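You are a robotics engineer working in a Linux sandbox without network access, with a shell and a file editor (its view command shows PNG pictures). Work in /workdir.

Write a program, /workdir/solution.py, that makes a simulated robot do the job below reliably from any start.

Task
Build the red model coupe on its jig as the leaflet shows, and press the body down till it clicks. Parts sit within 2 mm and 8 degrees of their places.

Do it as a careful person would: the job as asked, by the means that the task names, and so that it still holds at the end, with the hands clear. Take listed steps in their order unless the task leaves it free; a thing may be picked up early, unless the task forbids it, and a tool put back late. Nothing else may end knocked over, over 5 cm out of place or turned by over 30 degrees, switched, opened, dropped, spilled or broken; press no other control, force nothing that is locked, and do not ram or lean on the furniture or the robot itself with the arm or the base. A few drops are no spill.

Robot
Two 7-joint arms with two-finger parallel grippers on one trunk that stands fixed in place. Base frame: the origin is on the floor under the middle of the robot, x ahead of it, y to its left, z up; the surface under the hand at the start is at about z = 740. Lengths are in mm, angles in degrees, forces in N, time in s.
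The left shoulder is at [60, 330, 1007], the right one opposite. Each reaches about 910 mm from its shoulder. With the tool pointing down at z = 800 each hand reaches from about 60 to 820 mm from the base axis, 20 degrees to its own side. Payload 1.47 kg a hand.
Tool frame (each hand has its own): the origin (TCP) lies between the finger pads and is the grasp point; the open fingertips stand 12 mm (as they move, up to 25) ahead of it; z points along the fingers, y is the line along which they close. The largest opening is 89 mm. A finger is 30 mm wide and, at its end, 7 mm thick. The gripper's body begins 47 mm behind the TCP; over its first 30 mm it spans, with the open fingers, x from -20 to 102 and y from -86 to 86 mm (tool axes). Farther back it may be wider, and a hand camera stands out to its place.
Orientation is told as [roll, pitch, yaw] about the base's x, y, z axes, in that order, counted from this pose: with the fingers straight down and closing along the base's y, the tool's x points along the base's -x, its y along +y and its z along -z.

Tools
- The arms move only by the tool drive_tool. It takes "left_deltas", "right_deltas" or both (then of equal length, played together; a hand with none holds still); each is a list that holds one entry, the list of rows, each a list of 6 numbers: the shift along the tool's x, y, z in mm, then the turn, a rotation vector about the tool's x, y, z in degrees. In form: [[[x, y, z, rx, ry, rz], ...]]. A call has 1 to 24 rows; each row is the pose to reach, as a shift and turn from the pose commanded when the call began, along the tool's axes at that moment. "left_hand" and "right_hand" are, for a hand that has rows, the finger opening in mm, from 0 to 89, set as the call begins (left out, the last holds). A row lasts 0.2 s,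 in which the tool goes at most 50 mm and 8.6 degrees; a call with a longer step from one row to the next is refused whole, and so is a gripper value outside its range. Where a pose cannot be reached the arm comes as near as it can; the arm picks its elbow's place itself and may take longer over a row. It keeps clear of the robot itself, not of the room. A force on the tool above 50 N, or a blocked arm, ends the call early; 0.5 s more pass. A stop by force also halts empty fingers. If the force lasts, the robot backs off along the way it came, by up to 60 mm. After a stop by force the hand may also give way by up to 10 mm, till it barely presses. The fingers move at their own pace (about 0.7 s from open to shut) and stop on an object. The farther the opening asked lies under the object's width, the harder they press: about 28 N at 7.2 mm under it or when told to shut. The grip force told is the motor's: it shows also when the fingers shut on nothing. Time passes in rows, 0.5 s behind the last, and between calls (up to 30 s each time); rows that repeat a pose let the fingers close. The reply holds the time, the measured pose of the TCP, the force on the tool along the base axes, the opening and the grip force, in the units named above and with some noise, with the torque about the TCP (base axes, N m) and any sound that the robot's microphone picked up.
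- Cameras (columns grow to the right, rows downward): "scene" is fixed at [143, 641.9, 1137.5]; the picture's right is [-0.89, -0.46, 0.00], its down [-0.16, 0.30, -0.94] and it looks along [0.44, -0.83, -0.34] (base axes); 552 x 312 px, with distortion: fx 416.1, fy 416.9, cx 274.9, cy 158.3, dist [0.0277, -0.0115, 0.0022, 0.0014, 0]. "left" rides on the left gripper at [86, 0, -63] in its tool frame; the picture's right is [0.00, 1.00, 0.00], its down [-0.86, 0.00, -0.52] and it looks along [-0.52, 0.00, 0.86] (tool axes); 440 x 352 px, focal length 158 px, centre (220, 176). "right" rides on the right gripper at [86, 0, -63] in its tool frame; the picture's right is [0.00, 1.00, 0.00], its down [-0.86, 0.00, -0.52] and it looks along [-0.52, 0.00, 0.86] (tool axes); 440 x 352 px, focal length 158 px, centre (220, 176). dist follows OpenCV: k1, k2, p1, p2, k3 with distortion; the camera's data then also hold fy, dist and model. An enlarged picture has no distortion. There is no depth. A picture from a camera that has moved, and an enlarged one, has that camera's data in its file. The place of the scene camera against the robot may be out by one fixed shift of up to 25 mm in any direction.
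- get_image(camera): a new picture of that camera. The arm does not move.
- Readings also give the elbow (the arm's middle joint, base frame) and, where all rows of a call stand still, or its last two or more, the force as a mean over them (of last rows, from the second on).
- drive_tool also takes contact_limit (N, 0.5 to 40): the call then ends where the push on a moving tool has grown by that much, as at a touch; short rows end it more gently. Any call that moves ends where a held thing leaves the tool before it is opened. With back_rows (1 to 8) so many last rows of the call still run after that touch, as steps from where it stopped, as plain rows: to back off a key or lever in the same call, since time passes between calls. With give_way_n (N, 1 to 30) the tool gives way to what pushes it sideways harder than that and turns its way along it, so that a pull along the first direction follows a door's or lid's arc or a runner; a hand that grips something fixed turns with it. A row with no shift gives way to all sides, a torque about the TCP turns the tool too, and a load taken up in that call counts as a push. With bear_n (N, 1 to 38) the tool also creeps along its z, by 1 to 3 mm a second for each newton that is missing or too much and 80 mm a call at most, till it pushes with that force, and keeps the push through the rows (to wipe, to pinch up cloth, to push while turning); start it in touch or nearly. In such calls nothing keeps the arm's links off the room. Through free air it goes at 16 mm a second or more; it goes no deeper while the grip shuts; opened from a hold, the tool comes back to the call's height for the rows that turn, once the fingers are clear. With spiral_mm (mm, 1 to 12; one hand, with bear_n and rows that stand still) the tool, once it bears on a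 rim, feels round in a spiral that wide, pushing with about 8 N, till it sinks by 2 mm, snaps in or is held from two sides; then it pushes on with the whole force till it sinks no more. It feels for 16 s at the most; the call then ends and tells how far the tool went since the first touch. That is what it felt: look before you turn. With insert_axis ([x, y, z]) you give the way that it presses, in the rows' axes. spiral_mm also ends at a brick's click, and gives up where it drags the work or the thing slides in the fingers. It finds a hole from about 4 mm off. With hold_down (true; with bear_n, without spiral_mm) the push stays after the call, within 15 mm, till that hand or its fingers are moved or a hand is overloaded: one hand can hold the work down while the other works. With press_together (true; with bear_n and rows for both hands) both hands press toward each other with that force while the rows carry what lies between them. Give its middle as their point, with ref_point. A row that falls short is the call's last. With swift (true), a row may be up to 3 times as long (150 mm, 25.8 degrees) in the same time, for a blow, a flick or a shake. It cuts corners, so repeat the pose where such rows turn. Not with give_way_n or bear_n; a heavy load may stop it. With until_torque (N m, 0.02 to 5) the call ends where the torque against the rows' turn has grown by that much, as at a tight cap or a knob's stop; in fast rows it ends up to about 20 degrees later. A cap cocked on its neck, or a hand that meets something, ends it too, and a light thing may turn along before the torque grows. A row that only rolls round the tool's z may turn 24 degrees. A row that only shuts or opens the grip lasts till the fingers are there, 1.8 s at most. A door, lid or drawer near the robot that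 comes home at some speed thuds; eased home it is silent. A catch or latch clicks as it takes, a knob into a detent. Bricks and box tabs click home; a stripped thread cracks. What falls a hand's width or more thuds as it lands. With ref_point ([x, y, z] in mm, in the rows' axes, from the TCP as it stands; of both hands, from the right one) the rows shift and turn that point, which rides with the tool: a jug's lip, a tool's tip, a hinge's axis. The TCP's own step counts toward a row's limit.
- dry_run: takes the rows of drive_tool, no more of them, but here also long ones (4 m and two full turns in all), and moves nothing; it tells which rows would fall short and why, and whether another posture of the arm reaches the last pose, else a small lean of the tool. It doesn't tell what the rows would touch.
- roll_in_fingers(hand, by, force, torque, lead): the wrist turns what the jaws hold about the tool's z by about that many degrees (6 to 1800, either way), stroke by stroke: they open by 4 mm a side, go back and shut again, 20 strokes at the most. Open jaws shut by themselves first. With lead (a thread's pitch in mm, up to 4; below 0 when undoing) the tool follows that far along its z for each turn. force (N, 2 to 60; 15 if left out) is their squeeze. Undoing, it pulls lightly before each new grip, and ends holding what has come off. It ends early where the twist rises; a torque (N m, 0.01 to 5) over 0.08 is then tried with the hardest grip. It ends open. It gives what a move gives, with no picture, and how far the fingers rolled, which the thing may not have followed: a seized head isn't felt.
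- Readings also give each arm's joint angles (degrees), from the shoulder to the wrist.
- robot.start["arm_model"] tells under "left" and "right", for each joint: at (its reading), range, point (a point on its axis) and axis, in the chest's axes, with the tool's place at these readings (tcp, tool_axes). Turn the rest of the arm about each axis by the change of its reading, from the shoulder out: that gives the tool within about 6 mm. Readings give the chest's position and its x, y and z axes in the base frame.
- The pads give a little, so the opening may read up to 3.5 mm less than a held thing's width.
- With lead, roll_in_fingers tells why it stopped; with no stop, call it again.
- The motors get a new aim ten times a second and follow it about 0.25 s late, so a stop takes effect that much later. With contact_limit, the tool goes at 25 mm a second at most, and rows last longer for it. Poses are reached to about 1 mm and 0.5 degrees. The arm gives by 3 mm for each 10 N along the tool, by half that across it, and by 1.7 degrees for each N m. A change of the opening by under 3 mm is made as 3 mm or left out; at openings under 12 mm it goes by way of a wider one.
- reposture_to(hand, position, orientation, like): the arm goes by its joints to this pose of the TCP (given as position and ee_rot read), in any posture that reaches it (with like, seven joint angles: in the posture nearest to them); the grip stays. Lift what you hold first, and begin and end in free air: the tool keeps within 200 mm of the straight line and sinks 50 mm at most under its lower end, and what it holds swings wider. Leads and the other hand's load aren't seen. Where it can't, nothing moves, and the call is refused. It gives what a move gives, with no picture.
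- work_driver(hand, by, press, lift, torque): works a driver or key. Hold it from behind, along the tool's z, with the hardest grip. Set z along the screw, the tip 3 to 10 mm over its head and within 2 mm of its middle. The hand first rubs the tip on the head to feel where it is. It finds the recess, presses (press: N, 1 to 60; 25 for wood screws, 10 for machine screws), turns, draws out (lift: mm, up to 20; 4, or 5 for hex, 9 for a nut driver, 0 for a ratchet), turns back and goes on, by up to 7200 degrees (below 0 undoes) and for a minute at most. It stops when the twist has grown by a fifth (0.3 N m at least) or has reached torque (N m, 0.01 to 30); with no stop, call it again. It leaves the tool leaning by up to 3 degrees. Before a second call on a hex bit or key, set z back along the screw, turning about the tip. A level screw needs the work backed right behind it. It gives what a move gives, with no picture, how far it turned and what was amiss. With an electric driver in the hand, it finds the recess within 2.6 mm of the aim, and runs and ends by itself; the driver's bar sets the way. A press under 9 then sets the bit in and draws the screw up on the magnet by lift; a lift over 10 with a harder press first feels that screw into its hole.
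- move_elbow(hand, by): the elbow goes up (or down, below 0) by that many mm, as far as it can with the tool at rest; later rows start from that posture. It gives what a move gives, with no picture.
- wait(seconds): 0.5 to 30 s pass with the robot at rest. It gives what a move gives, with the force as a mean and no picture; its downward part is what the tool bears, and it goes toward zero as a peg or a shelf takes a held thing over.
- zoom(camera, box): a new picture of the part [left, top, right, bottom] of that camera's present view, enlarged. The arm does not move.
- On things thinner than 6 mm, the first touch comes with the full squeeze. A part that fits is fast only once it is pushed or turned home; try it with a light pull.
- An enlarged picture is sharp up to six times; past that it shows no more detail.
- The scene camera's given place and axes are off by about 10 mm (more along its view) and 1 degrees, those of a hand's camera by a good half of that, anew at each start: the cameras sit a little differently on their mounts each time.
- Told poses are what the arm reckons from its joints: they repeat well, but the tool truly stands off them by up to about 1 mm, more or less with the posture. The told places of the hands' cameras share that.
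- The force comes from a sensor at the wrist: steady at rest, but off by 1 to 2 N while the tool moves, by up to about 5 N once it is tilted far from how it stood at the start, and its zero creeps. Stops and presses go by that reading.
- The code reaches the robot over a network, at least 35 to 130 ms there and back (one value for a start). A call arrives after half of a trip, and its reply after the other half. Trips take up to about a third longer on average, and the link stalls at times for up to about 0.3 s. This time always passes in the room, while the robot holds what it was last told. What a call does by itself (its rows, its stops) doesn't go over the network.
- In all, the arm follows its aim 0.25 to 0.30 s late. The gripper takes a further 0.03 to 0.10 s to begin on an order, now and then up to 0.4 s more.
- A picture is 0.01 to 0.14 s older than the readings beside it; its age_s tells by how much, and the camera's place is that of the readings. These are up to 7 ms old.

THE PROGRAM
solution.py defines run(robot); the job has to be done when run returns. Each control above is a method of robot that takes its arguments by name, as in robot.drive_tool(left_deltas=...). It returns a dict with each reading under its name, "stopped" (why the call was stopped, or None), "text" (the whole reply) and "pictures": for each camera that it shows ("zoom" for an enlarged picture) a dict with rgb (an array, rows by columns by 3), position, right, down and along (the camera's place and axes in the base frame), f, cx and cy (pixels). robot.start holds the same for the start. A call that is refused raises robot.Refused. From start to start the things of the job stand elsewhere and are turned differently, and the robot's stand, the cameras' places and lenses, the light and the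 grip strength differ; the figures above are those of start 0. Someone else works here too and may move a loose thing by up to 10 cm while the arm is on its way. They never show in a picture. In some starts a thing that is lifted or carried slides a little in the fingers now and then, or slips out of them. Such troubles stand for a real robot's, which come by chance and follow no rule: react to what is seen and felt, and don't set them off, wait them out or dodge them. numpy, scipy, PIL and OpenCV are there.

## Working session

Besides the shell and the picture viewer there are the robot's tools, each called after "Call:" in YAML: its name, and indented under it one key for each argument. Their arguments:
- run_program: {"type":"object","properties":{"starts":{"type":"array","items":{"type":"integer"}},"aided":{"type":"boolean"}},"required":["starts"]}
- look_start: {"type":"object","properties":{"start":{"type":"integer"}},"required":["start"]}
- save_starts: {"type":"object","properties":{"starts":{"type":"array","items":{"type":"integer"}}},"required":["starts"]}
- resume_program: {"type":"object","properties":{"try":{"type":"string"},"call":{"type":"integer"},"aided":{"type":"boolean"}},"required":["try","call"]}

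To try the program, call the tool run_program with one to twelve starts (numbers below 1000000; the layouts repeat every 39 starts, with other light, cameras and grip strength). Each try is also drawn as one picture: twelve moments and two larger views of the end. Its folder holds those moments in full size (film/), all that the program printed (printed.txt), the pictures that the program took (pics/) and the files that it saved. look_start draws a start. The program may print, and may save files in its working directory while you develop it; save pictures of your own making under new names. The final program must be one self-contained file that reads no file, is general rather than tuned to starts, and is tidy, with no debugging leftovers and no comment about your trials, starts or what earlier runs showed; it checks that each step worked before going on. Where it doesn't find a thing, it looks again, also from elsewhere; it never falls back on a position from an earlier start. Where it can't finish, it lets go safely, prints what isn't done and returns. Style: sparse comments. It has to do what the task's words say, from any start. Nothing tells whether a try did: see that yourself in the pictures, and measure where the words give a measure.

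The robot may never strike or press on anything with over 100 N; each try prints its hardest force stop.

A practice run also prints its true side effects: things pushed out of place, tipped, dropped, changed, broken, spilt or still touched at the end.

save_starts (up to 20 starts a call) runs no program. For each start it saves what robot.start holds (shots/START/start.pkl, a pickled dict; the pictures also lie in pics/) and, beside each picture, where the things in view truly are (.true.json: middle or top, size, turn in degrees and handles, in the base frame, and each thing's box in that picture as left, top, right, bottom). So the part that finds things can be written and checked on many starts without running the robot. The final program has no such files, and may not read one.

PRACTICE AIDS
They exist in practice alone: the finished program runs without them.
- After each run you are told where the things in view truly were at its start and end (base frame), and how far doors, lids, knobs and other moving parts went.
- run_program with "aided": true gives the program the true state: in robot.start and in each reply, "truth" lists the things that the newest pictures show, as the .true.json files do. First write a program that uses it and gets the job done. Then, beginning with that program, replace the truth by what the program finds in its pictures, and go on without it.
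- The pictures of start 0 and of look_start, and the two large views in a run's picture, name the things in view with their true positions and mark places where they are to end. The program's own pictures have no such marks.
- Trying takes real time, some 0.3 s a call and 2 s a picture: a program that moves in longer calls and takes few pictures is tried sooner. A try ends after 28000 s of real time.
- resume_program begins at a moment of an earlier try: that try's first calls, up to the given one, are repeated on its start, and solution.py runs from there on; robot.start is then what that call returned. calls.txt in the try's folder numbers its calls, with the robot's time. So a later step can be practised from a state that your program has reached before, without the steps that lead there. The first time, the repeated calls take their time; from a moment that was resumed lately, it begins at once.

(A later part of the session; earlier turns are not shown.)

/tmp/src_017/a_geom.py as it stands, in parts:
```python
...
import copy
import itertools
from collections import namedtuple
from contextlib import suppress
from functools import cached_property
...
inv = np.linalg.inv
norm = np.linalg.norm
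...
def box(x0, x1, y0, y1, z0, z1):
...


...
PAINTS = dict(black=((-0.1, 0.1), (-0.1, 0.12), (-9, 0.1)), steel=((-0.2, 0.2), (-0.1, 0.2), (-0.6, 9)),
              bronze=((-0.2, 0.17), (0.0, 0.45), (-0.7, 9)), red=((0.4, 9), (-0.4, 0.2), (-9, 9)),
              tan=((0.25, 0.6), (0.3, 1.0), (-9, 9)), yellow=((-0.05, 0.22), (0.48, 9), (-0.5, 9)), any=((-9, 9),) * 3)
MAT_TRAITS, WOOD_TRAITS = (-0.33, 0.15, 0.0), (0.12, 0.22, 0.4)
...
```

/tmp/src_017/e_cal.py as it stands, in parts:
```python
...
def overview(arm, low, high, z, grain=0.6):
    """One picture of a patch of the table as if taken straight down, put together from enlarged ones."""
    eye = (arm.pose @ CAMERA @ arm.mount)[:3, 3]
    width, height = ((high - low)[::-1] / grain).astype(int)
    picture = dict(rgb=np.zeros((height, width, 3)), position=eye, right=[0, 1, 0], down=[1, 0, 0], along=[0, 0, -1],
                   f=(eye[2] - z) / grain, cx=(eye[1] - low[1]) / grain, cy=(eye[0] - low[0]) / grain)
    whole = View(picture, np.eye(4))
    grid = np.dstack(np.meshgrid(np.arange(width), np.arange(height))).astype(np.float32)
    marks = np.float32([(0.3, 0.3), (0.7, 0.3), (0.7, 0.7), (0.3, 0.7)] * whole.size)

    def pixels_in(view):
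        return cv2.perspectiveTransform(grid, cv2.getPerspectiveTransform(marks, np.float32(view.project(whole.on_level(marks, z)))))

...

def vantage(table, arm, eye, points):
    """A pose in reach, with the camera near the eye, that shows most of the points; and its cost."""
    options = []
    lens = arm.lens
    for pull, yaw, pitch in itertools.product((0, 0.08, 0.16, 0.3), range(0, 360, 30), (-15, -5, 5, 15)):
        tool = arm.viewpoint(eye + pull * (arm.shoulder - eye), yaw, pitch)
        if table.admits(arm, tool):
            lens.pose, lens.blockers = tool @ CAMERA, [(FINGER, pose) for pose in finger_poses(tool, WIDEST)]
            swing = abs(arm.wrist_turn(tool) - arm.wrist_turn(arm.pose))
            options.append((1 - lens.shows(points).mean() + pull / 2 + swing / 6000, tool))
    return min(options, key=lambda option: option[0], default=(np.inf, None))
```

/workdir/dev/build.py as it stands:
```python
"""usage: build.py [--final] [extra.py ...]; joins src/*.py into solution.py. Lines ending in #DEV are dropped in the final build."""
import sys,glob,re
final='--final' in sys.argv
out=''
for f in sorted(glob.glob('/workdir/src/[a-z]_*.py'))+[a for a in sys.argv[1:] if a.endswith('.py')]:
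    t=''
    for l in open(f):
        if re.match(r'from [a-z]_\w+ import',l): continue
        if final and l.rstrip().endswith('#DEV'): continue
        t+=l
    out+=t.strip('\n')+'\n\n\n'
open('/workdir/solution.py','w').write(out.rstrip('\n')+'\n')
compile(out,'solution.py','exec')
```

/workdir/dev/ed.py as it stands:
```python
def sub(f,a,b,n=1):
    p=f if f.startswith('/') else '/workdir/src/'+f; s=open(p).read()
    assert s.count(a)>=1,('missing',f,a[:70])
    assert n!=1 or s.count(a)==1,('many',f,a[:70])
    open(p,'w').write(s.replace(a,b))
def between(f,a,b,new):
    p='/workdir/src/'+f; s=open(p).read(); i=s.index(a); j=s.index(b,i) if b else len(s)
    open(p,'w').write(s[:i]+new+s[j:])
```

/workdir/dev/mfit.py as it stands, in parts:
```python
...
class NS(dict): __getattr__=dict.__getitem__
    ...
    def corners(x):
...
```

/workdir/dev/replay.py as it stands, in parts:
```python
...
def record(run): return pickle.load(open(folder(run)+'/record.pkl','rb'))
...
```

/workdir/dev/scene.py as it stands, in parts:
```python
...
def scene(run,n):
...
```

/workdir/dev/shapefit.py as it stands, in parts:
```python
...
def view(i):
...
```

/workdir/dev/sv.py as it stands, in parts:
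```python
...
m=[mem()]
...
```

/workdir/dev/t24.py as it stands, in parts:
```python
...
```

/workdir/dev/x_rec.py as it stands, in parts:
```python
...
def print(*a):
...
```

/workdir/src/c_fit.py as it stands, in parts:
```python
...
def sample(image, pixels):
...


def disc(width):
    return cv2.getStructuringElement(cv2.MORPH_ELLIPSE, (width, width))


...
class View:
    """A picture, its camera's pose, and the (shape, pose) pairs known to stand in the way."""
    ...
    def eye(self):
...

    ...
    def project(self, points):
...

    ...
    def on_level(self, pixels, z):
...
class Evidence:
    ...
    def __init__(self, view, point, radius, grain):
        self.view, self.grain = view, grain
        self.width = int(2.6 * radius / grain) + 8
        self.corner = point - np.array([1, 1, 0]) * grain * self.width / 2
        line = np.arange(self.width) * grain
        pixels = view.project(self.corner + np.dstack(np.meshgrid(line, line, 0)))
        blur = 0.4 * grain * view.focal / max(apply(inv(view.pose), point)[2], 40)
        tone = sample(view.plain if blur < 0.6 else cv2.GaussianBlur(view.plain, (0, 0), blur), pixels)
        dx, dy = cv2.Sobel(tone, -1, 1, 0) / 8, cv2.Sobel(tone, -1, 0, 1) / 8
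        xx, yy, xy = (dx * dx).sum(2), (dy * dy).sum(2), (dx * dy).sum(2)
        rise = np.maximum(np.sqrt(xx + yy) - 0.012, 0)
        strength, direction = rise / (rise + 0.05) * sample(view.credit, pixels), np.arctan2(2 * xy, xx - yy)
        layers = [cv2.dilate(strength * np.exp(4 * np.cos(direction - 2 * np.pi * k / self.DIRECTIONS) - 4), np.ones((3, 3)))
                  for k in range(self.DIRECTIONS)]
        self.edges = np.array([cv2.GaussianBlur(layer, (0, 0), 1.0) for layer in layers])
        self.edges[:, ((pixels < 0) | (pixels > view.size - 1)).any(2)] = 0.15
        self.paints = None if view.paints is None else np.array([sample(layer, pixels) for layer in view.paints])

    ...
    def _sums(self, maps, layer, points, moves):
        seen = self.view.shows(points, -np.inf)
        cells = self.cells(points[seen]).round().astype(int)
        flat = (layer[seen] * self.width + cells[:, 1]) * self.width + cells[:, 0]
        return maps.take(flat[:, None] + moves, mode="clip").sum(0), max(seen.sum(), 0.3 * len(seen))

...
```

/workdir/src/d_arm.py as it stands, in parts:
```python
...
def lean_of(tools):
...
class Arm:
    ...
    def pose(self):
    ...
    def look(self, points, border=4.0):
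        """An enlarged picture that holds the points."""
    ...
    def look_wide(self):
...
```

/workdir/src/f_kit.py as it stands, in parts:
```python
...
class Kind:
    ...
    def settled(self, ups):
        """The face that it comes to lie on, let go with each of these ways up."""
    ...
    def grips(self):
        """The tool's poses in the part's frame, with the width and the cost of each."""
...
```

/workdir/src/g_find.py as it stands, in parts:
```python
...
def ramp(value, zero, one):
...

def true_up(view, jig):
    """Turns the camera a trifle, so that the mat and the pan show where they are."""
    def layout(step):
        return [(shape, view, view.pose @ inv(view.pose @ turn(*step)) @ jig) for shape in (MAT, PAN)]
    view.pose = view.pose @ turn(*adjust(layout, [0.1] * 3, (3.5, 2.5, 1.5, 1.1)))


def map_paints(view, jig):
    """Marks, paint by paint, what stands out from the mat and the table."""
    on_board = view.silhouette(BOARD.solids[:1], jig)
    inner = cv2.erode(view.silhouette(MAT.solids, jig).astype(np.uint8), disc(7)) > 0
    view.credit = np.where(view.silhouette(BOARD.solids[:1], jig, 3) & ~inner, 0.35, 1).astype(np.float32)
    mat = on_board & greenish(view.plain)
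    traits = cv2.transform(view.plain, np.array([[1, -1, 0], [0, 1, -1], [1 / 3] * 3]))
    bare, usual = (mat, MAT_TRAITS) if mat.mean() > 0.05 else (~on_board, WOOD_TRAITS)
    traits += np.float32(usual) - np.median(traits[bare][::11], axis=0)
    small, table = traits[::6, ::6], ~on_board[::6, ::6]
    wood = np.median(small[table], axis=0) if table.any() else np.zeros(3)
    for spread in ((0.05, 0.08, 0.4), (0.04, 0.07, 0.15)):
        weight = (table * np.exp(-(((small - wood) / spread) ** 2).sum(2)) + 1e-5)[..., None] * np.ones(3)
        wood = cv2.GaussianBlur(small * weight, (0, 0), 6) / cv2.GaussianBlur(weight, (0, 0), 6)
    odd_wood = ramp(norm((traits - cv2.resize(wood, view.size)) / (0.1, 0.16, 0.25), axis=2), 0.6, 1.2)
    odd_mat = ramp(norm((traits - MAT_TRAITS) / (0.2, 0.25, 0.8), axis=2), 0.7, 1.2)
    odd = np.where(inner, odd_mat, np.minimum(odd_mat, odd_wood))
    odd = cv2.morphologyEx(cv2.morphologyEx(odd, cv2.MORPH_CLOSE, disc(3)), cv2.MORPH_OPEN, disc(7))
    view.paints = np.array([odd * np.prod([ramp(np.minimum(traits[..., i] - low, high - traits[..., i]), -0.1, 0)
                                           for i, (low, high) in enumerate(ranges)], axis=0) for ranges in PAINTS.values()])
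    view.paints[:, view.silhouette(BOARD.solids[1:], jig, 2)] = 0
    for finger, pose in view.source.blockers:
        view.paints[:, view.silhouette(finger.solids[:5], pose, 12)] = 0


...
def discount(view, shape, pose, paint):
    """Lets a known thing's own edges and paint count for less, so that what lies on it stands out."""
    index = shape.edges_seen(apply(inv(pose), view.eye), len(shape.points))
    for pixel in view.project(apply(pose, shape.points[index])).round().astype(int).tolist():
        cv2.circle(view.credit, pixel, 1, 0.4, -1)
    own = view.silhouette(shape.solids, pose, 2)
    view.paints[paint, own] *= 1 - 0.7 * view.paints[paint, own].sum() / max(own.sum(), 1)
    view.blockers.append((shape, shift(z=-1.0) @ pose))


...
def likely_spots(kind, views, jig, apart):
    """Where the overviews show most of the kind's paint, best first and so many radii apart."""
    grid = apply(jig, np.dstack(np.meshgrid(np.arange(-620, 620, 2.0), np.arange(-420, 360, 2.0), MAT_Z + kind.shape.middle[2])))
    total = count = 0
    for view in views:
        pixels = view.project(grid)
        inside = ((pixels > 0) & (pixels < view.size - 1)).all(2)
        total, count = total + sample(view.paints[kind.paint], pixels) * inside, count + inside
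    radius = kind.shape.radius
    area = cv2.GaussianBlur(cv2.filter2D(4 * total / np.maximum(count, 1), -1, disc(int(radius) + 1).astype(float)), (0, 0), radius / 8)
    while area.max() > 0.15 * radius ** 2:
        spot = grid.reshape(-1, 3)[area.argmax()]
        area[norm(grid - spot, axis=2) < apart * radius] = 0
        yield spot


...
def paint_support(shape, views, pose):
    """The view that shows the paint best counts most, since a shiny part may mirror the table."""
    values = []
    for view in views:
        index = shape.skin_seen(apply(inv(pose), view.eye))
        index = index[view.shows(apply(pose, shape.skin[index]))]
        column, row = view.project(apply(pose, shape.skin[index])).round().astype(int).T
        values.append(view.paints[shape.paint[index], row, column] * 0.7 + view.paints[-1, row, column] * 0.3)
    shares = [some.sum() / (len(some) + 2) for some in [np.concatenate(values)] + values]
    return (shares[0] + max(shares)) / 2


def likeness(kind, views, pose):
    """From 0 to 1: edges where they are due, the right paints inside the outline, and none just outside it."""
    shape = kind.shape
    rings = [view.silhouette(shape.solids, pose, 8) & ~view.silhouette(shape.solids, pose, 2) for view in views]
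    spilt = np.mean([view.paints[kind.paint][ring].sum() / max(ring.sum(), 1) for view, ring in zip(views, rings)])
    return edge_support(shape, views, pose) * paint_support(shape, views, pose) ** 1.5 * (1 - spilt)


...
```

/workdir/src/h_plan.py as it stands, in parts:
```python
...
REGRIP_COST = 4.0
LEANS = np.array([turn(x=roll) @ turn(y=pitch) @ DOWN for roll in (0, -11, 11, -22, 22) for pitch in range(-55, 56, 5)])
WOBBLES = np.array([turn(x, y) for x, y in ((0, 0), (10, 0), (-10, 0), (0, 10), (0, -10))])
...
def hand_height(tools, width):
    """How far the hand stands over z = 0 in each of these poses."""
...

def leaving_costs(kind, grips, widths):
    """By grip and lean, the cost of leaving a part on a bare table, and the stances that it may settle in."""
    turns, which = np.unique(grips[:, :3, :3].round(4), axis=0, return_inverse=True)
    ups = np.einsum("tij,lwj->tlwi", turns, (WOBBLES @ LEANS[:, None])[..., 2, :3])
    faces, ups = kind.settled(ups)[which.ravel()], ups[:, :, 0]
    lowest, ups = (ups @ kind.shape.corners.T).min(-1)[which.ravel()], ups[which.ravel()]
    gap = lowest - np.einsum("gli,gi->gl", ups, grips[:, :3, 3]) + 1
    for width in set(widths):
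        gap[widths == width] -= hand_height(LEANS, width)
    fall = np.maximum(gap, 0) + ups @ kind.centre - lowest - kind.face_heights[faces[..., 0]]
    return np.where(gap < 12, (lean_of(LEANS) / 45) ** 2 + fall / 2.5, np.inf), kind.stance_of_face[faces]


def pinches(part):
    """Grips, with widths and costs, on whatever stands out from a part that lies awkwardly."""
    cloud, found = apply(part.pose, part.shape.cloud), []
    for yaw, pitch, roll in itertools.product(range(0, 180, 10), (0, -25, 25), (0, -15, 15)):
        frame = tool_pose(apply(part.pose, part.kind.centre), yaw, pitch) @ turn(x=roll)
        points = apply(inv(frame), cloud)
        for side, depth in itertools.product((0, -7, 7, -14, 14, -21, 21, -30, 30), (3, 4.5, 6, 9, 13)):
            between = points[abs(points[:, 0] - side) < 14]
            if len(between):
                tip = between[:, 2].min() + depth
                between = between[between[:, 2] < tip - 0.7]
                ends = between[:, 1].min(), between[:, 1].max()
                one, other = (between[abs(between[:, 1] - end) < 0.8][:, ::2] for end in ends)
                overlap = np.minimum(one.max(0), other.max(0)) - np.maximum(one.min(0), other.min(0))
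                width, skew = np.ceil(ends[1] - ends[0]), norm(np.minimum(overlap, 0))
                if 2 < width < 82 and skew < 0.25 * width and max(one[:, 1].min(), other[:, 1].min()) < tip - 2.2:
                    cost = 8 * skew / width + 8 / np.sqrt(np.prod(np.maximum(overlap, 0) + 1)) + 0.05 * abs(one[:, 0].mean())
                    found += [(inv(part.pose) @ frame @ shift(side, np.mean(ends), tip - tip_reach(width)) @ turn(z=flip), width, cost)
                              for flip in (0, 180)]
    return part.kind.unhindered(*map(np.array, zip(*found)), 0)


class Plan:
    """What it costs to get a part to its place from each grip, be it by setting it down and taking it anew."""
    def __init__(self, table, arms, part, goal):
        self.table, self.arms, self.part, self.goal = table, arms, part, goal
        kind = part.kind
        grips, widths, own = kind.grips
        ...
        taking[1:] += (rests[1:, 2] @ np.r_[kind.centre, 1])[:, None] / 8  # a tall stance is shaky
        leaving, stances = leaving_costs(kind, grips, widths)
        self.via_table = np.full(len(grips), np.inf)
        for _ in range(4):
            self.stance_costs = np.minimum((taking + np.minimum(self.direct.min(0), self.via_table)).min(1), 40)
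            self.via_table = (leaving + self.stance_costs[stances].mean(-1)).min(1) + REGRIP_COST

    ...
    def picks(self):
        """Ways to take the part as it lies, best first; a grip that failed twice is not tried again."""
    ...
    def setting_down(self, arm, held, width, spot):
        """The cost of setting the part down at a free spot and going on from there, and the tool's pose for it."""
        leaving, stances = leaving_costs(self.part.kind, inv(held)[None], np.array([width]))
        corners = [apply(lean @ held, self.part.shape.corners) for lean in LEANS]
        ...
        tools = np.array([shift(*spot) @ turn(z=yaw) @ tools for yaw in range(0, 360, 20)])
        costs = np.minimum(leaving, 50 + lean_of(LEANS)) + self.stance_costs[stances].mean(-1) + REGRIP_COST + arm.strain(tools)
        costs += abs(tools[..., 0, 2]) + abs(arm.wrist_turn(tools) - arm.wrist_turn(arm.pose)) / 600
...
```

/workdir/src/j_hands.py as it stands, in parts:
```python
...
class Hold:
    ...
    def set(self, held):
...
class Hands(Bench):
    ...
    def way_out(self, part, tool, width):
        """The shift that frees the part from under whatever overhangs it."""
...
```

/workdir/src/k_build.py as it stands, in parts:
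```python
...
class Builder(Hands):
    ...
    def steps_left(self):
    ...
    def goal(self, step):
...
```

```bash
cd /workdir/dev && python3 t24.py $(ls sv | sed 's/.pkl//') > /tmp/before.txt; cat /tmp/before.txt; cat > e.py <<'E'
from ed import *
sub('c_fit.py','''        layers = [cv2.dilate(strength * np.exp(4 * np.cos(direction - 2 * np.pi * k / self.DIRECTIONS) - 4), np.ones((3, 3)))
                  for k in range(self.DIRECTIONS)]
        self.edges = np.array([cv2.GaussianBlur(layer, (0, 0), 1.0) for layer in layers])
        self.edges[:, ((pixels < 0) | (pixels > view.size - 1)).any(2)] = 0.15
''','''        layers = (cv2.dilate(strength * np.exp(4 * np.cos(direction - 2 * np.pi * k / self.DIRECTIONS) - 4), np.ones((3, 3)))
                  for k in range(self.DIRECTIONS))
        self.edges = np.array([to_bytes(cv2.GaussianBlur(layer, (0, 0), 1.0)) for layer in layers])
        self.edges[:, ((pixels < 0) | (pixels > view.size - 1)).any(2)] = to_bytes(0.15)
''')
sub('c_fit.py','''mode="clip").sum(0), max''','''mode="clip").sum(0) / 255, max''')
sub('c_fit.py','''def disc(width):''','''def to_bytes(shares):
    return np.uint8(255 * shares + 0.5)


def disc(width):''')
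sub('g_find.py','''    odd_wood = ramp(norm((traits - cv2.resize(wood, view.size)) / (0.1, 0.16, 0.25), axis=2), 0.6, 1.2)
    odd_mat = ramp(norm((traits - MAT_TRAITS) / (0.2, 0.25, 0.8), axis=2), 0.7, 1.2)
''','''    odd_wood = ramp(unlike(traits, cv2.resize(np.float32(wood), view.size), (0.1, 0.16, 0.25)), 0.6, 1.2)
    odd_mat = ramp(unlike(traits, np.float32(MAT_TRAITS), (0.2, 0.25, 0.8)), 0.7, 1.2)
''')
sub('g_find.py','''(table * np.exp(-(((small - wood) / spread) ** 2).sum(2)) + 1e-5)''','''(table * np.exp(-unlike(small, wood, spread) ** 2) + 1e-5)''')
sub('g_find.py','''def true_up(''','''def unlike(traits, usual, spreads):
    return np.sqrt(sum(((traits[..., i] - usual[..., i]) / spread) ** 2 for i, spread in enumerate(spreads)))


def true_up(''')
sub('g_find.py','''    view.paints = np.array([odd * np.prod([ramp(np.minimum(traits[..., i] - low, high - traits[..., i]), -0.1, 0)
                                           for i, (low, high) in enumerate(ranges)], axis=0) for ranges in PAINTS.values()])
''','''    view.paints = np.array([to_bytes(odd * math.prod(ramp(np.minimum(traits[..., i] - low, high - traits[..., i]), -0.1, 0)
                                                     for i, (low, high) in enumerate(ranges))) for ranges in PAINTS.values()])
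''')
sub('a_geom.py','import itertools\n','import itertools\nimport math\n')
sub('g_find.py','''    view.paints[paint, own] *= 1 - 0.7 * view.paints[paint, own].sum() / max(own.sum(), 1)
''','''    view.paints[paint, own] = view.paints[paint, own] * (1 - 0.7 * view.paints[paint, own].sum() / max(255 * own.sum(), 1))
''')
sub('g_find.py','''sample(view.paints[kind.paint], pixels) * inside,''','''sample(view.paints[kind.paint], pixels) / 255 * inside,''')
sub('g_find.py','''[some.sum() / (len(some) + 2)''','''[some.sum() / 255 / (len(some) + 2)''')
E
python3 e.py; python3 sv.py 022_start11 | tail -2;  python3 t24.py $(ls sv | sed 's/.pkl//') > /tmp/after.txt; diff /tmp/before.txt /tmp/after.txt | grep '^>' | grep -E '!|fallen'
```

```text
017_start1 13 body 0.38; tub 0.60; dash 0.57; spar 0.42 fallen; seat 0.48; seat 0.46; engi 0.59; wing 0.71; whee 0.48; whee 0.38; plen 0.40; plen 0.38; sile 0.29
017_start16 13 body 0.48; tub 0.59; dash 0.60; spar 0.69; seat 0.50; seat 0.49; engi 0.49; wing 0.50; whee 0.55; whee 0.48; plen 0.55; plen 0.44; sile 0.22
017_start17 13 body 0.38; tub 0.55; dash 0.56; spar 0.67; seat 0.53; seat 0.50; engi 0.62; wing 0.63; whee 0.52; whee 0.49; plen 0.41; plen 0.27 fallen; sile 0.25
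017_start2 13 body 0.43; tub 0.62; dash 0.63; spar 0.58; seat 0.53; seat 0.51; engi 0.59; wing 0.58; whee 0.51; whee 0.32; sile 0.71; plen 0.31; plen 0.25 fallen
017_start4 13 body 0.35; tub 0.49; dash 0.49; spar 0.50; seat 0.49; seat 0.48; engi 0.63; wing 0.65; whee 0.51; whee 0.46; plen 0.40; sile 0.22; plen 0.25 ![770. -49. 746.] coupe body 91 fallen
017_start5 13 body 0.40; tub 0.55; dash 0.64; spar 0.50; seat 0.55; seat 0.43; engi 0.66; wing 0.66; whee 0.52; whee 0.44; plen 0.45; plen 0.41; sile 0.30
020_start7 13 body 0.45; tub 0.69; dash 0.55; spar 0.57; seat 0.59; engi 0.52; wing 0.67; whee 0.47; whee 0.46; sile 0.63; plen 0.38; seat 0.27; plen 0.26 fallen
022_start11 13 body 0.37; tub 0.46; dash 0.66; spar 0.49; seat 0.50; seat 0.49; engi 0.28; wing 0.48; whee 0.50; whee 0.48; plen 0.38; plen 0.34; sile 0.25
022_start15 13 body 0.42; tub 0.57; dash 0.61; spar 0.68; seat 0.49; seat 0.48; engi 0.48; wing 0.46; whee 0.55; whee 0.50; sile 0.43; plen 0.34; plen 0.27
022_start19 13 body 0.42; tub 0.55; dash 0.64; spar 0.65; seat 0.52; seat 0.52; engi 0.50; wing 0.49; whee 0.53; whee 0.48; sile 0.61; plen 0.47; plen 0.34
022_start6 13 body 0.41; tub 0.66; dash 0.65; spar 0.68; seat 0.55; seat 0.53; engi 0.68; wing 0.78; whee 0.44; sile 0.66; plen 0.41; plen 0.33; whee 0.25
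Still running in the background as job /tmp/bash_jobs.1000/143e7c6efa76 (pid 8582).
```

```bash
cat /tmp/bash_jobs.1000/143e7c6efa76/stdout | tail -3;  cat /tmp/bash_jobs.1000/143e7c6efa76/stderr; cat /tmp/after.txt; ps aux | grep python | head
```

```text
022_start6 13 body 0.41; tub 0.66; dash 0.65; spar 0.68; seat 0.55; seat 0.53; engi 0.68; wing 0.78; whee 0.44; sile 0.66; plen 0.41; plen 0.33; whee 0.25
  straight right [-2. 33.  0. 54. 16. 98. 88.] [  8.  30. -15.  54.   2.  97.  85.] [ 0.3 -0.3  0.4 -0.1  0.1  0. ] None
survey tub773,-381 spar531,-322 seat553,-140 seat766,-476 wing661,-383 dash543,-463 whee642,18 body773,-170
Traceback (most recent call last):
  File "/workdir/dev/sv.py", line 17, in <module>
    for s in STEPS[3],STEPS[6]: Plan(b.table,b.arms,b.table.loose(s.kind)[0],b.goal(s)); m.append(mem())
                                                    ~~~~~~~~~~~~~~~~~~~~~^^^
IndexError: list index out of range
agent     8937  0.0  0.0   4320  2640 ?        S    21:02   0:00 grep python
```

```bash
kill -- -$(cat /tmp/bash_jobs.1000/143e7c6efa76/pid); cd /workdir/dev && cat > e.py <<'E'
from ed import *
sub('g_find.py','[ring].sum() / max(ring.sum(), 1)','[ring].sum() / max(255 * ring.sum(), 1)')
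E
python3 e.py; grep -n "paints" ../src/*.py | grep -v "^../src/a_geom" | cut -c1-150; (python3 sv.py 022_start11 | tail -2) &  python3 t24.py 017_start4 017_start16 020_start7 022_start6; wait
```

```text
../src/c_fit.py:39:        self.paints = None
../src/c_fit.py:218:        self.paints = None if view.paints is None else np.array([sample(layer, pixels) for layer in view.paints])
../src/c_fit.py:240:        if self.paints is None:
../src/c_fit.py:243:        painted, skin = self._sums(self.paints, shape.paint[index], apply(pose, shape.skin[index]), moves)
../src/g_find.py:21:def map_paints(view, jig):
../src/g_find.py:39:    view.paints = np.array([to_bytes(odd * math.prod(ramp(np.minimum(traits[..., i] - low, high - traits[..., i]), -0.1, 0)
../src/g_find.py:41:    view.paints[:, view.silhouette(BOARD.solids[1:], jig, 2)] = 0
../src/g_find.py:43:        view.paints[:, view.silhouette(finger.solids[:5], pose, 12)] = 0
../src/g_find.py:49:        view.paints[:, view.silhouette(shape.solids, pose, 3)] = 0
../src/g_find.py:59:    view.paints[paint, own] = view.paints[paint, own] * (1 - 0.7 * view.paints[paint, own].sum() / max(255 * own.sum(), 1))
../src/g_find.py:78:        total, count = total + sample(view.paints[kind.paint], pixels) / 255 * inside, count + inside
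../src/g_find.py:137:        values.append(view.paints[shape.paint[index], row, column] * 0.7 + view.paints[-1, row, column] * 0.3)
../src/g_find.py:143:    """From 0 to 1: edges where they are due, the right paints inside the outline, and none just outside it."""
../src/g_find.py:146:    spilt = np.mean([view.paints[kind.paint][ring].sum() / max(255 * ring.sum(), 1) for view, ring in zip(views, rings)])
../src/i_bench.py:54:        map_paints(view, self.table.jig)
survey body773,-170 tub773,-381 dash543,-463 spar531,-322 seat553,-140 seat766,-476 engi509,-88 wing661,-382 whee607,144 whee642,18 plen734,119 plen737,4 sile683,189
[43, 139, 174, 256, 258, 296, 296, 315, 315, 358, 358, 359, 432, 432]
017_start4 13 body 0.35; tub 0.49; dash 0.49; spar 0.50; seat 0.49; seat 0.48; engi 0.63; wing 0.65; whee 0.51; whee 0.46; plen 0.40; sile 0.22; plen 0.25 ![770. -49. 746.] coupe body 91 fallen
017_start16 13 body 0.48; tub 0.59; dash 0.60; spar 0.69; seat 0.50; seat 0.49; engi 0.49; wing 0.50; whee 0.55; whee 0.48; plen 0.55; plen 0.44; sile 0.22
020_start7 13 body 0.45; tub 0.69; dash 0.55; spar 0.57; seat 0.59; engi 0.52; wing 0.67; whee 0.47; whee 0.46; sile 0.63; plen 0.38; seat 0.27; plen 0.26 fallen
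022_start6 13 body 0.41; tub 0.66; dash 0.65; spar 0.68; seat 0.55; seat 0.53; engi 0.68; wing 0.78; whee 0.44; sile 0.66; plen 0.41; plen 0.33; whee 0.25
```

```bash
cd /workdir/dev && cat scene.py && cat > t26.py <<'E'
from scene import *
import tracemalloc,time
N=[n for n in record('022_start6')['notes'] if n['what']=='examine']
tracemalloc.start()
seen=set()
for n in N:
    if n['kind'] in seen: continue
    seen.add(n['kind'])
    b,part=scene('022_start6',n)[:2]
    step=b.steps_left()[0]
    tracemalloc.reset_peak(); g=part.kind.grips; a=tracemalloc.get_traced_memory()[1]>>20
    tracemalloc.reset_peak(); t=time.time(); p=Plan(b.table,b.arms,part,b.goal(step)); c=tracemalloc.get_traced_memory()[1]>>20
    tracemalloc.reset_peak(); k=next(p.picks()); d=tracemalloc.get_traced_memory()[1]>>20
    tracemalloc.reset_peak(); b.way_out(part,part.pose@k.grip,k.width); e=tracemalloc.get_traced_memory()[1]>>20
    print(n['kind'],len(g[0]),a,c,d,e,round(time.time()-t))
E
python3 t26.py 2>&1 | grep -v pick
```

```text
from notes import *
from k_build import *
np.set_printoptions(suppress=True,linewidth=200,precision=1,legacy='1.25')
class Fake:
    class Refused(Exception): pass
    def __init__(s,run):
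        s.start=dict(record(run)['calls'][0][2]); s.start['pictures']={k:dict(p,rgb=np.zeros((352,440,3),'u1')) for k,p in s.start['pictures'].items()}
def scene(run,n):
    b=Builder(Fake(run)); t=b.table; t.jig,t.leaflet=n['jig'],n['leaflet']
    for a,(m,o,c) in zip(b.arms,n['arms']): a.mount,a.offset,a.camera_bias=m,o,c
    for k,p,s in n['others']:
        q=Part(K[k],p); q.step=None if s is None else STEPS[s]; t.parts.append(q)
    part=Part(K[n['kind']],n['pose']); t.parts.append(part)
    return b,part
wheel set 284 7 25 24 14 3
engine 6716 18 114 34 14 2
plenum 10224 18 166 33 17 2
silencer 10376 21 172 41 18 2
spare wheel 6420 19 112 128 37 6
tub 6888 42 138 49 18 2
seat 7056 24 123 38 21 2
dashboard 6760 24 120 36 20 2
body 1802 25 61 38 23 2
wing 6480 23 116 41 22 2
```

```bash
cd /workdir/dev && cat > e.py <<'E'
from ed import *
between('e_cal.py','    picture = dict(rgb=np.zeros((height','def vantage','''    picture = dict(rgb=np.zeros((height, width, 3), np.uint8), position=eye, right=[0, 1, 0], down=[1, 0, 0], along=[0, 0, -1],
                   f=(eye[2] - z) / grain, cx=(eye[1] - low[1]) / grain, cy=(eye[0] - low[0]) / grain)
    marks = np.float32([(0.3, 0.3), (0.7, 0.3), (0.7, 0.7), (0.3, 0.7)] * np.array([width, height]))
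    marked = View(picture, np.eye(4)).on_level(marks, z)

    def redrawn(view, image):
        mapping = cv2.getPerspectiveTransform(np.float32(view.project(marked)), marks)
        return cv2.warpPerspective(np.float32(image), mapping, (width, height), borderMode=cv2.BORDER_REPLICATE)

    wide = arm.look_wide()
    coarse = redrawn(wide, wide.rgb)
    feather = np.minimum.outer(*(np.minimum(np.arange(n), np.arange(n)[::-1]).clip(0, 12) for n in wide.size[::-1]))
    total, weight = 1e-3 * coarse, np.full((height, width, 1), 1e-3, np.float32)
    xs, ys = (np.linspace(a, b, int(np.ceil((b - a) / (300 * grain))) + 1) for a, b in zip(low, high))
    for (x0, x1), (y0, y1) in itertools.product(zip(xs, xs[1:]), zip(ys, ys[1:])):
        tile = arm.look(box(x0, x1, y0, y1, z, z), 6)
        share = redrawn(tile, feather)
        inside = share > 0
        if inside.any():
            fine = redrawn(tile, tile.rgb)[inside]
            total[inside] += share[inside, None] * fine * np.median((coarse[inside][::7] + 1) / (fine[::7] + 1), axis=0)
            weight[inside] += share[inside, None]
    whole = View(dict(picture, rgb=np.uint8(np.minimum(total / weight, 255))), np.eye(4))
    whole.source = wide
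    return whole


''')
between('h_plan.py','def leaving_costs','def pinches','''def leaving_costs(kind, grips, widths, stance_costs):
    """By grip and lean, the cost of leaving a part on a bare table and of going on from the stance that it settles in."""
    turns, which = np.unique(grips[:, :3, :3].round(4), axis=0, return_inverse=True)
    which = which.ravel()
    ups = np.einsum("tij,lwj->tlwi", turns, (WOBBLES @ LEANS[:, None])[..., 2, :3])
    faces, ups = kind.settled(ups), ups[:, :, 0]
    lowest = (ups @ kind.shape.corners.T).min(-1)
    tipping = ups @ kind.centre - lowest - kind.face_heights[faces[..., 0]]
    by_turn = (lean_of(LEANS) / 45) ** 2 + tipping / 2.5 + stance_costs[kind.stance_of_face[faces]].mean(-1)
    gap = lowest[which] - np.einsum("gli,gi->gl", ups[which], grips[:, :3, 3]) + 1
    for width in set(widths):
        gap[widths == width] -= hand_height(LEANS, width)
    return np.where(gap < 12, by_turn[which] + np.maximum(gap, 0) / 2.5, np.inf)


''')
sub('h_plan.py','''        leaving, stances = leaving_costs(kind, grips, widths)
        self.via_table = np.full''','''        self.via_table = np.full''')
sub('h_plan.py','(leaving + self.stance_costs[stances].mean(-1)).min(1) + REGRIP_COST','leaving_costs(kind, grips, widths, self.stance_costs).min(1) + REGRIP_COST')
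sub('h_plan.py','''        leaving, stances = leaving_costs(kind, grips, widths)
        yield grips[None], grips[None], widths, own + (leaving + self.stance_costs[stances].mean(-1)).min(1) / 8, 0, False''','''        yield grips[None], grips[None], widths, own + leaving_costs(kind, grips, widths, self.stance_costs).min(1) / 8, 0, False''')
sub('h_plan.py','leaving, stances = leaving_costs(self.part.kind, inv(held)[None], np.array([width]))','leaving = leaving_costs(self.part.kind, inv(held)[None], np.array([width]), self.stance_costs)')
sub('h_plan.py','np.minimum(leaving, 50 + lean_of(LEANS)) + self.stance_costs[stances].mean(-1) + REGRIP_COST','np.minimum(leaving, 60 + lean_of(LEANS)) + REGRIP_COST')
E
python3 e.py; grep -n -A3 "def between" ed.py; sed -n '/def overview/,/def vantage/p' ../src/e_cal.py | tail -8; (python3 sv.py 022_start11 | tail -2) & python3 t26.py 2>&1 | grep -v pick; wait
```

```text
6:def between(f,a,b,new):
7-    p='/workdir/src/'+f; s=open(p).read(); i=s.index(a); j=s.index(b,i) if b else len(s)
8-    open(p,'w').write(s[:i]+new+s[j:])
            total[inside] += share[inside, None] * fine * np.median((coarse[inside][::7] + 1) / (fine[::7] + 1), axis=0)
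            weight[inside] += share[inside, None]
    whole = View(dict(picture, rgb=np.uint8(np.minimum(total / weight, 255))), np.eye(4))
    whole.source = wide
    return whole


def vantage(table, arm, eye, points):
wheel set 284 7 25 24 14 5
engine 6716 18 45 34 14 3
plenum 10224 18 61 33 17 7
silencer 10376 21 65 41 18 4
spare wheel 6420 19 83 128 37 14
tub 6888 42 70 49 18 6
seat 7056 24 52 38 21 4
dashboard 6760 24 59 36 20 4
body 1802 25 61 38 23 3
wing 6480 23 58 41 22 4
survey body773,-170 tub773,-381 dash543,-463 spar531,-322 seat553,-140 seat766,-476 engi509,-88 wing661,-382 whee607,144 whee642,18 plen734,119 plen737,4 sile683,189
[43, 139, 175, 188, 195, 221, 227, 251, 260, 283, 292, 327, 327, 341]
```

```bash
cd /workdir && python3 dev/build.py dev/x_rec.py
```

```text
(no output)
```

Call:
run_program:
  starts: [1,9,10,11,12,13]

```text
start 1: the program ran to its end; ended at 1372 s after 760 calls; force stops 0; side effects: none; picture: runs/023_start1/film.png
truly, at the start (base frame, mm): wheel set middle [565.0, 301.0, 759.0], turned -174.0 degrees; wheel set middle [693.0, 338.0, 753.0], turned 83.0 degrees; engine block middle [627.0, 257.0, 760.0], turned 61.0 degrees; intake plenum middle [501.0, 111.0, 754.0], turned -128.0 degrees; intake plenum middle [679.0, 224.0, 754.0], turned -70.0 degrees; rear silencer middle [482.0, 159.0, 756.0], turned -107.0 degrees; spare wheel middle [475.0, -163.0, 751.0], turned 74.0 degrees; cockpit tub middle [607.0, -327.0, 755.0], turned -152.0 degrees; tan bucket seat middle [712.0, -234.0, 766.0], turned -10.0 degrees; tan bucket seat middle [648.0, -212.0, 766.0], turned -91.0 degrees; cockpit dashboard middle [494.0, -248.0, 757.0], turned 150.0 degrees; rear wing middle [734.0, -328.0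, 746.0], turned 64.0 degrees; coupe body middle [692.0, 5.0, 770.0], turned -90.0 degrees; black floor pan middle [580.0, 5.0, 769.0], turned -90.0 degrees; coupe project board middle [620.0, 5.0, 753.0], turned -90.0 degrees
truly, at the end (base frame, mm): wheel set middle [579.0, -50.0, 772.0], turned 90.0 degrees; wheel set middle [579.0, 58.0, 772.0], turned 90.0 degrees; engine block middle [579.0, 60.0, 778.0], turned -90.0 degrees; intake plenum middle [589.0, 59.0, 787.0], turned -90.0 degrees; intake plenum middle [570.0, 59.0, 787.0], turned -90.0 degrees; rear silencer middle [580.0, 88.0, 774.0], turned -91.0 degrees; spare wheel middle [579.0, -68.0, 772.0], turned -158.0 degrees; cockpit tub middle [580.0, 3.0, 778.0], turned -90.0 degrees; tan bucket seat middle [596.0, 14.0, 786.0], turned -90.0 degrees; tan bucket seat middle [564.0, 15.0, 786.0], turned -91.0 degrees; cockpit dashboard middle [579.0, -19.0, 785.0], turned -90.0 degrees; rear wing middle [579.0, 87.0, 804.0], turned -91.0 degrees; coupe body middle [580.0, 5.0, 786.0], turned -90.0 degrees; folded blue t-shirt middle [554.0, 702.0, 771.0], turned -89.0 degrees; folded blue t-shirt middle [563.0, 707.0, 750.0], turned -91.0 degrees
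[759] The coupe is built and its body has clicked home.

start 9: the program ran to its end; ended at 2380 s after 1593 calls; force stops 0; side effects: none; picture: runs/023_start9/film.png
truly, at the start (base frame, mm): wheel set middle [519.0, 208.0, 759.0], turned -21.0 degrees; wheel set middle [725.0, 160.0, 763.0], turned 129.0 degrees; engine block middle [622.0, 217.0, 756.0], turned -127.0 degrees; intake plenum middle [457.0, 19.0, 744.0], turned 95.0 degrees; intake plenum middle [701.0, 79.0, 754.0], turned 77.0 degrees; rear silencer middle [654.0, 118.0, 756.0], turned 47.0 degrees; spare wheel middle [518.0, -1.0, 754.0], turned 64.0 degrees; cockpit tub middle [614.0, -321.0, 760.0], turned -76.0 degrees; tan bucket seat middle [492.0, -73.0, 766.0], turned -90.0 degrees; tan bucket seat middle [571.0, -244.0, 766.0], turned -109.0 degrees; cockpit dashboard middle [517.0, -415.0, 747.0], turned -111.0 degrees; rear wing middle [468.0, -146.0, 753.0], turned 72.0 degrees; coupe body middle [692.0, -95.0, 770.0], turned -90.0 degrees; black floor pan middle [580.0, -95.0, 769.0], turned -90.0 degrees; coupe project board middle [620.0, -95.0, 753.0], turned -90.0 degrees
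truly, at the end (base frame, mm): wheel set middle [581.0, -150.0, 772.0], turned -90.0 degrees; wheel set middle [580.0, -43.0, 772.0], turned 90.0 degrees; engine block middle [581.0, -40.0, 778.0], turned -89.0 degrees; intake plenum middle [591.0, -41.0, 787.0], turned 91.0 degrees; intake plenum middle [571.0, -41.0, 787.0], turned 89.0 degrees; rear silencer middle [581.0, -12.0, 774.0], turned -90.0 degrees; spare wheel middle [581.0, -169.0, 772.0], turned -97.0 degrees; cockpit tub middle [581.0, -97.0, 778.0], turned -90.0 degrees; tan bucket seat middle [596.0, -85.0, 786.0], turned -90.0 degrees; tan bucket seat middle [565.0, -85.0, 786.0], turned -90.0 degrees; cockpit dashboard middle [581.0, -119.0, 785.0], turned -90.0 degrees; rear wing middle [581.0, -13.0, 804.0], turned -90.0 degrees; coupe body middle [581.0, -95.0, 786.0], turned -90.0 degrees; folded blue t-shirt middle [554.0, 602.0, 771.0], turned -89.0 degrees; folded blue t-shirt middle [563.0, 607.0, 750.0], turned -91.0 degrees
[1592] The coupe is built and its body has clicked home.

start 10: the program ran to its end; ended at 462 s after 321 calls; force stops 0; side effects: none; picture: runs/023_start10/film.png
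truly, at the start (base frame, mm): wheel set middle [498.0, 133.0, 763.0], turned -21.0 degrees; wheel set middle [669.0, 222.0, 759.0], turned 17.0 degrees; engine block middle [467.0, 54.0, 756.0], turned -156.0 degrees; intake plenum middle [676.0, 145.0, 754.0], turned -171.0 degrees; intake plenum middle [742.0, 84.0, 754.0], turned 125.0 degrees; rear silencer middle [621.0, 82.0, 756.0], turned 102.0 degrees; spare wheel middle [585.0, -286.0, 754.0], turned -22.0 degrees; cockpit tub middle [472.0, -326.0, 758.0], turned 89.0 degrees; tan bucket seat middle [618.0, -333.0, 766.0], turned 35.0 degrees; tan bucket seat middle [469.0, -142.0, 762.0], turned -163.0 degrees; cockpit dashboard middle [558.0, -334.0, 757.0], turned -66.0 degrees; rear wing middle [457.0, -74.0, 746.0], turned 25.0 degrees; coupe body middle [692.0, -95.0, 770.0], turned -90.0 degrees; black floor pan middle [580.0, -95.0, 769.0], turned -90.0 degrees; coupe project board middle [620.0, -95.0, 753.0], turned -90.0 degrees
truly, at the end (base frame, mm): wheel set middle [695.0, 417.0, 753.0], turned -115.0 degrees; wheel set middle [580.0, -43.0, 772.0], turned -90.0 degrees; engine block middle [467.0, 54.0, 756.0], turned -156.0 degrees; intake plenum middle [676.0, 145.0, 754.0], turned -171.0 degrees; intake plenum middle [742.0, 84.0, 754.0], turned 125.0 degrees; rear silencer middle [621.0, 82.0, 756.0], turned 102.0 degrees; spare wheel middle [585.0, -286.0, 754.0], turned -22.0 degrees; cockpit tub middle [472.0, -326.0, 758.0], turned 89.0 degrees; tan bucket seat middle [618.0, -333.0, 766.0], turned 36.0 degrees; tan bucket seat middle [469.0, -142.0, 762.0], turned -163.0 degrees; cockpit dashboard middle [558.0, -334.0, 757.0], turned -66.0 degrees; rear wing middle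 [457.0, -74.0, 746.0], turned 25.0 degrees; coupe body middle [692.0, -95.0, 770.0], turned -90.0 degrees; folded blue t-shirt middle [554.0, 602.0, 771.0], turned -89.0 degrees; folded blue t-shirt middle [563.0, 607.0, 750.0], turned -91.0 degrees
[320] Not done: no wheel set was found. Still to be fitted: wheel set, engine, plenum, plenum, silencer, spare wheel, tub, seat, seat, dashboard, body

start 11: the program ran to its end; ended at 1866 s after 1095 calls; force stops 0; side effects: none; picture: runs/023_start11/film.png
truly, at the start (base frame, mm): wheel set middle [606.0, 144.0, 763.0], turned 91.0 degrees; wheel set middle [641.0, 18.0, 763.0], turned 167.0 degrees; engine block middle [508.0, -88.0, 754.0], turned -55.0 degrees; intake plenum middle [733.0, 120.0, 754.0], turned 30.0 degrees; intake plenum middle [736.0, 5.0, 754.0], turned 107.0 degrees; rear silencer middle [681.0, 189.0, 746.0], turned -140.0 degrees; spare wheel middle [531.0, -323.0, 754.0], turned 126.0 degrees; cockpit tub middle [773.0, -382.0, 760.0], turned 150.0 degrees; tan bucket seat middle [767.0, -476.0, 756.0], turned -57.0 degrees; tan bucket seat middle [553.0, -140.0, 766.0], turned -153.0 degrees; cockpit dashboard middle [543.0, -464.0, 747.0], turned 95.0 degrees; rear wing middle [662.0, -383.0, 756.0], turned 0.0 degrees; coupe body middle [773.0, -170.0, 770.0], turned 86.0 degrees; black floor pan middle [630.0, -145.0, 769.0], turned -90.0 degrees; coupe project board middle [670.0, -145.0, 753.0], turned -90.0 degrees
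truly, at the end (base frame, mm): wheel set middle [630.0, -200.0, 772.0], turned -90.0 degrees; wheel set middle [629.0, -93.0, 772.0], turned 90.0 degrees; engine block middle [630.0, -90.0, 778.0], turned -90.0 degrees; intake plenum middle [640.0, -91.0, 787.0], turned 90.0 degrees; intake plenum middle [620.0, -91.0, 787.0], turned -90.0 degrees; rear silencer middle [630.0, -62.0, 774.0], turned -90.0 degrees; spare wheel middle [630.0, -219.0, 772.0], turned 122.0 degrees; cockpit tub middle [630.0, -147.0, 778.0], turned -90.0 degrees; tan bucket seat middle [646.0, -135.0, 786.0], turned -90.0 degrees; tan bucket seat middle [614.0, -135.0, 786.0], turned -90.0 degrees; cockpit dashboard middle [630.0, -169.0, 785.0], turned -90.0 degrees; rear wing middle [631.0, -63.0, 804.0], turned -91.0 degrees; coupe body middle [630.0, -145.0, 786.0], turned -91.0 degrees; folded blue t-shirt middle [604.0, 552.0, 771.0], turned -89.0 degrees; folded blue t-shirt middle [613.0, 557.0, 750.0], turned -91.0 degrees
[1094] The coupe is built and its body has clicked home.

start 12: the program ran to its end; ended at 1252 s after 719 calls; force stops 0; side effects: none; picture: runs/023_start12/film.png
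truly, at the start (base frame, mm): wheel set middle [619.0, 189.0, 763.0], turned -5.0 degrees; wheel set middle [517.0, 21.0, 759.0], turned 84.0 degrees; engine block middle [534.0, 96.0, 760.0], turned 171.0 degrees; intake plenum middle [747.0, 254.0, 753.0], turned -125.0 degrees; intake plenum middle [783.0, 79.0, 754.0], turned -137.0 degrees; rear silencer middle [756.0, 192.0, 756.0], turned -137.0 degrees; spare wheel middle [532.0, -175.0, 754.0], turned -173.0 degrees; cockpit tub middle [740.0, -304.0, 760.0], turned 27.0 degrees; tan bucket seat middle [530.0, -112.0, 766.0], turned -172.0 degrees; tan bucket seat middle [546.0, -213.0, 766.0], turned -12.0 degrees; cockpit dashboard middle [551.0, -279.0, 757.0], turned 118.0 degrees; rear wing middle [601.0, -378.0, 746.0], turned -82.0 degrees; coupe body middle [742.0, -45.0, 770.0], turned -90.0 degrees; black floor pan middle [630.0, -45.0, 769.0], turned -90.0 degrees; coupe project board middle [670.0, -45.0, 753.0], turned -90.0 degrees
truly, at the end (base frame, mm): wheel set middle [630.0, -100.0, 772.0], turned -90.0 degrees; wheel set middle [631.0, 7.0, 772.0], turned 90.0 degrees; engine block middle [630.0, 9.0, 778.0], turned -90.0 degrees; intake plenum middle [640.0, 9.0, 787.0], turned -90.0 degrees; intake plenum middle [620.0, 9.0, 787.0], turned -90.0 degrees; rear silencer middle [630.0, 38.0, 774.0], turned -90.0 degrees; spare wheel middle [630.0, -119.0, 772.0], turned -169.0 degrees; cockpit tub middle [630.0, -47.0, 778.0], turned -90.0 degrees; tan bucket seat middle [646.0, -36.0, 786.0], turned -91.0 degrees; tan bucket seat middle [614.0, -36.0, 786.0], turned -91.0 degrees; cockpit dashboard middle [630.0, -70.0, 785.0], turned -90.0 degrees; rear wing middle [631.0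, 37.0, 804.0], turned -90.0 degrees; coupe body middle [630.0, -46.0, 786.0], turned -90.0 degrees; folded blue t-shirt middle [604.0, 652.0, 771.0], turned -89.0 degrees; folded blue t-shirt middle [613.0, 657.0, 750.0], turned -91.0 degrees
[718] The coupe is built and its body has clicked home.

start 13: the program ran to its end; ended at 1318 s after 745 calls; force stops 0; side effects: none; picture: runs/023_start13/film.png
truly, at the start (base frame, mm): wheel set middle [522.0, 165.0, 759.0], turned 172.0 degrees; wheel set middle [476.0, 35.0, 759.0], turned -27.0 degrees; engine block middle [722.0, 142.0, 760.0], turned -72.0 degrees; intake plenum middle [593.0, 95.0, 754.0], turned -135.0 degrees; intake plenum middle [718.0, -308.0, 754.0], turned -149.0 degrees; rear silencer middle [652.0, -10.0, 756.0], turned -102.0 degrees; spare wheel middle [589.0, -397.0, 754.0], turned 63.0 degrees; cockpit tub middle [658.0, -400.0, 760.0], turned 17.0 degrees; tan bucket seat middle [456.0, -326.0, 756.0], turned 40.0 degrees; tan bucket seat middle [503.0, -60.0, 766.0], turned 81.0 degrees; cockpit dashboard middle [516.0, -428.0, 757.0], turned 94.0 degrees; rear wing middle [478.0, -218.0, 753.0], turned 77.0 degrees; coupe body middle [692.0, -145.0, 770.0], turned -90.0 degrees; black floor pan middle [580.0, -145.0, 769.0], turned -90.0 degrees; coupe project board middle [620.0, -145.0, 753.0], turned -90.0 degrees
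truly, at the end (base frame, mm): wheel set middle [580.0, -93.0, 772.0], turned 90.0 degrees; wheel set middle [579.0, -200.0, 772.0], turned -90.0 degrees; engine block middle [580.0, -90.0, 778.0], turned -90.0 degrees; intake plenum middle [570.0, -90.0, 787.0], turned -90.0 degrees; intake plenum middle [589.0, -90.0, 787.0], turned -90.0 degrees; rear silencer middle [580.0, -61.0, 774.0], turned -90.0 degrees; spare wheel middle [579.0, -219.0, 772.0], turned -50.0 degrees; cockpit tub middle [579.0, -146.0, 778.0], turned -90.0 degrees; tan bucket seat middle [595.0, -135.0, 786.0], turned -90.0 degrees; tan bucket seat middle [563.0, -135.0, 786.0], turned -91.0 degrees; cockpit dashboard middle [580.0, -169.0, 785.0], turned -91.0 degrees; rear wing middle [581.0, -63.0, 804.0], turned -91.0 degrees; coupe body middle [580.0, -145.0, 786.0], turned -91.0 degrees; folded blue t-shirt middle [554.0, 552.0, 771.0], turned -89.0 degrees; folded blue t-shirt middle [563.0, 557.0, 750.0], turned -91.0 degrees; black floor pan middle [580.0, -145.0, 769.0], turned -90.0 degrees
[744] The coupe is built and its body has clicked home.
```

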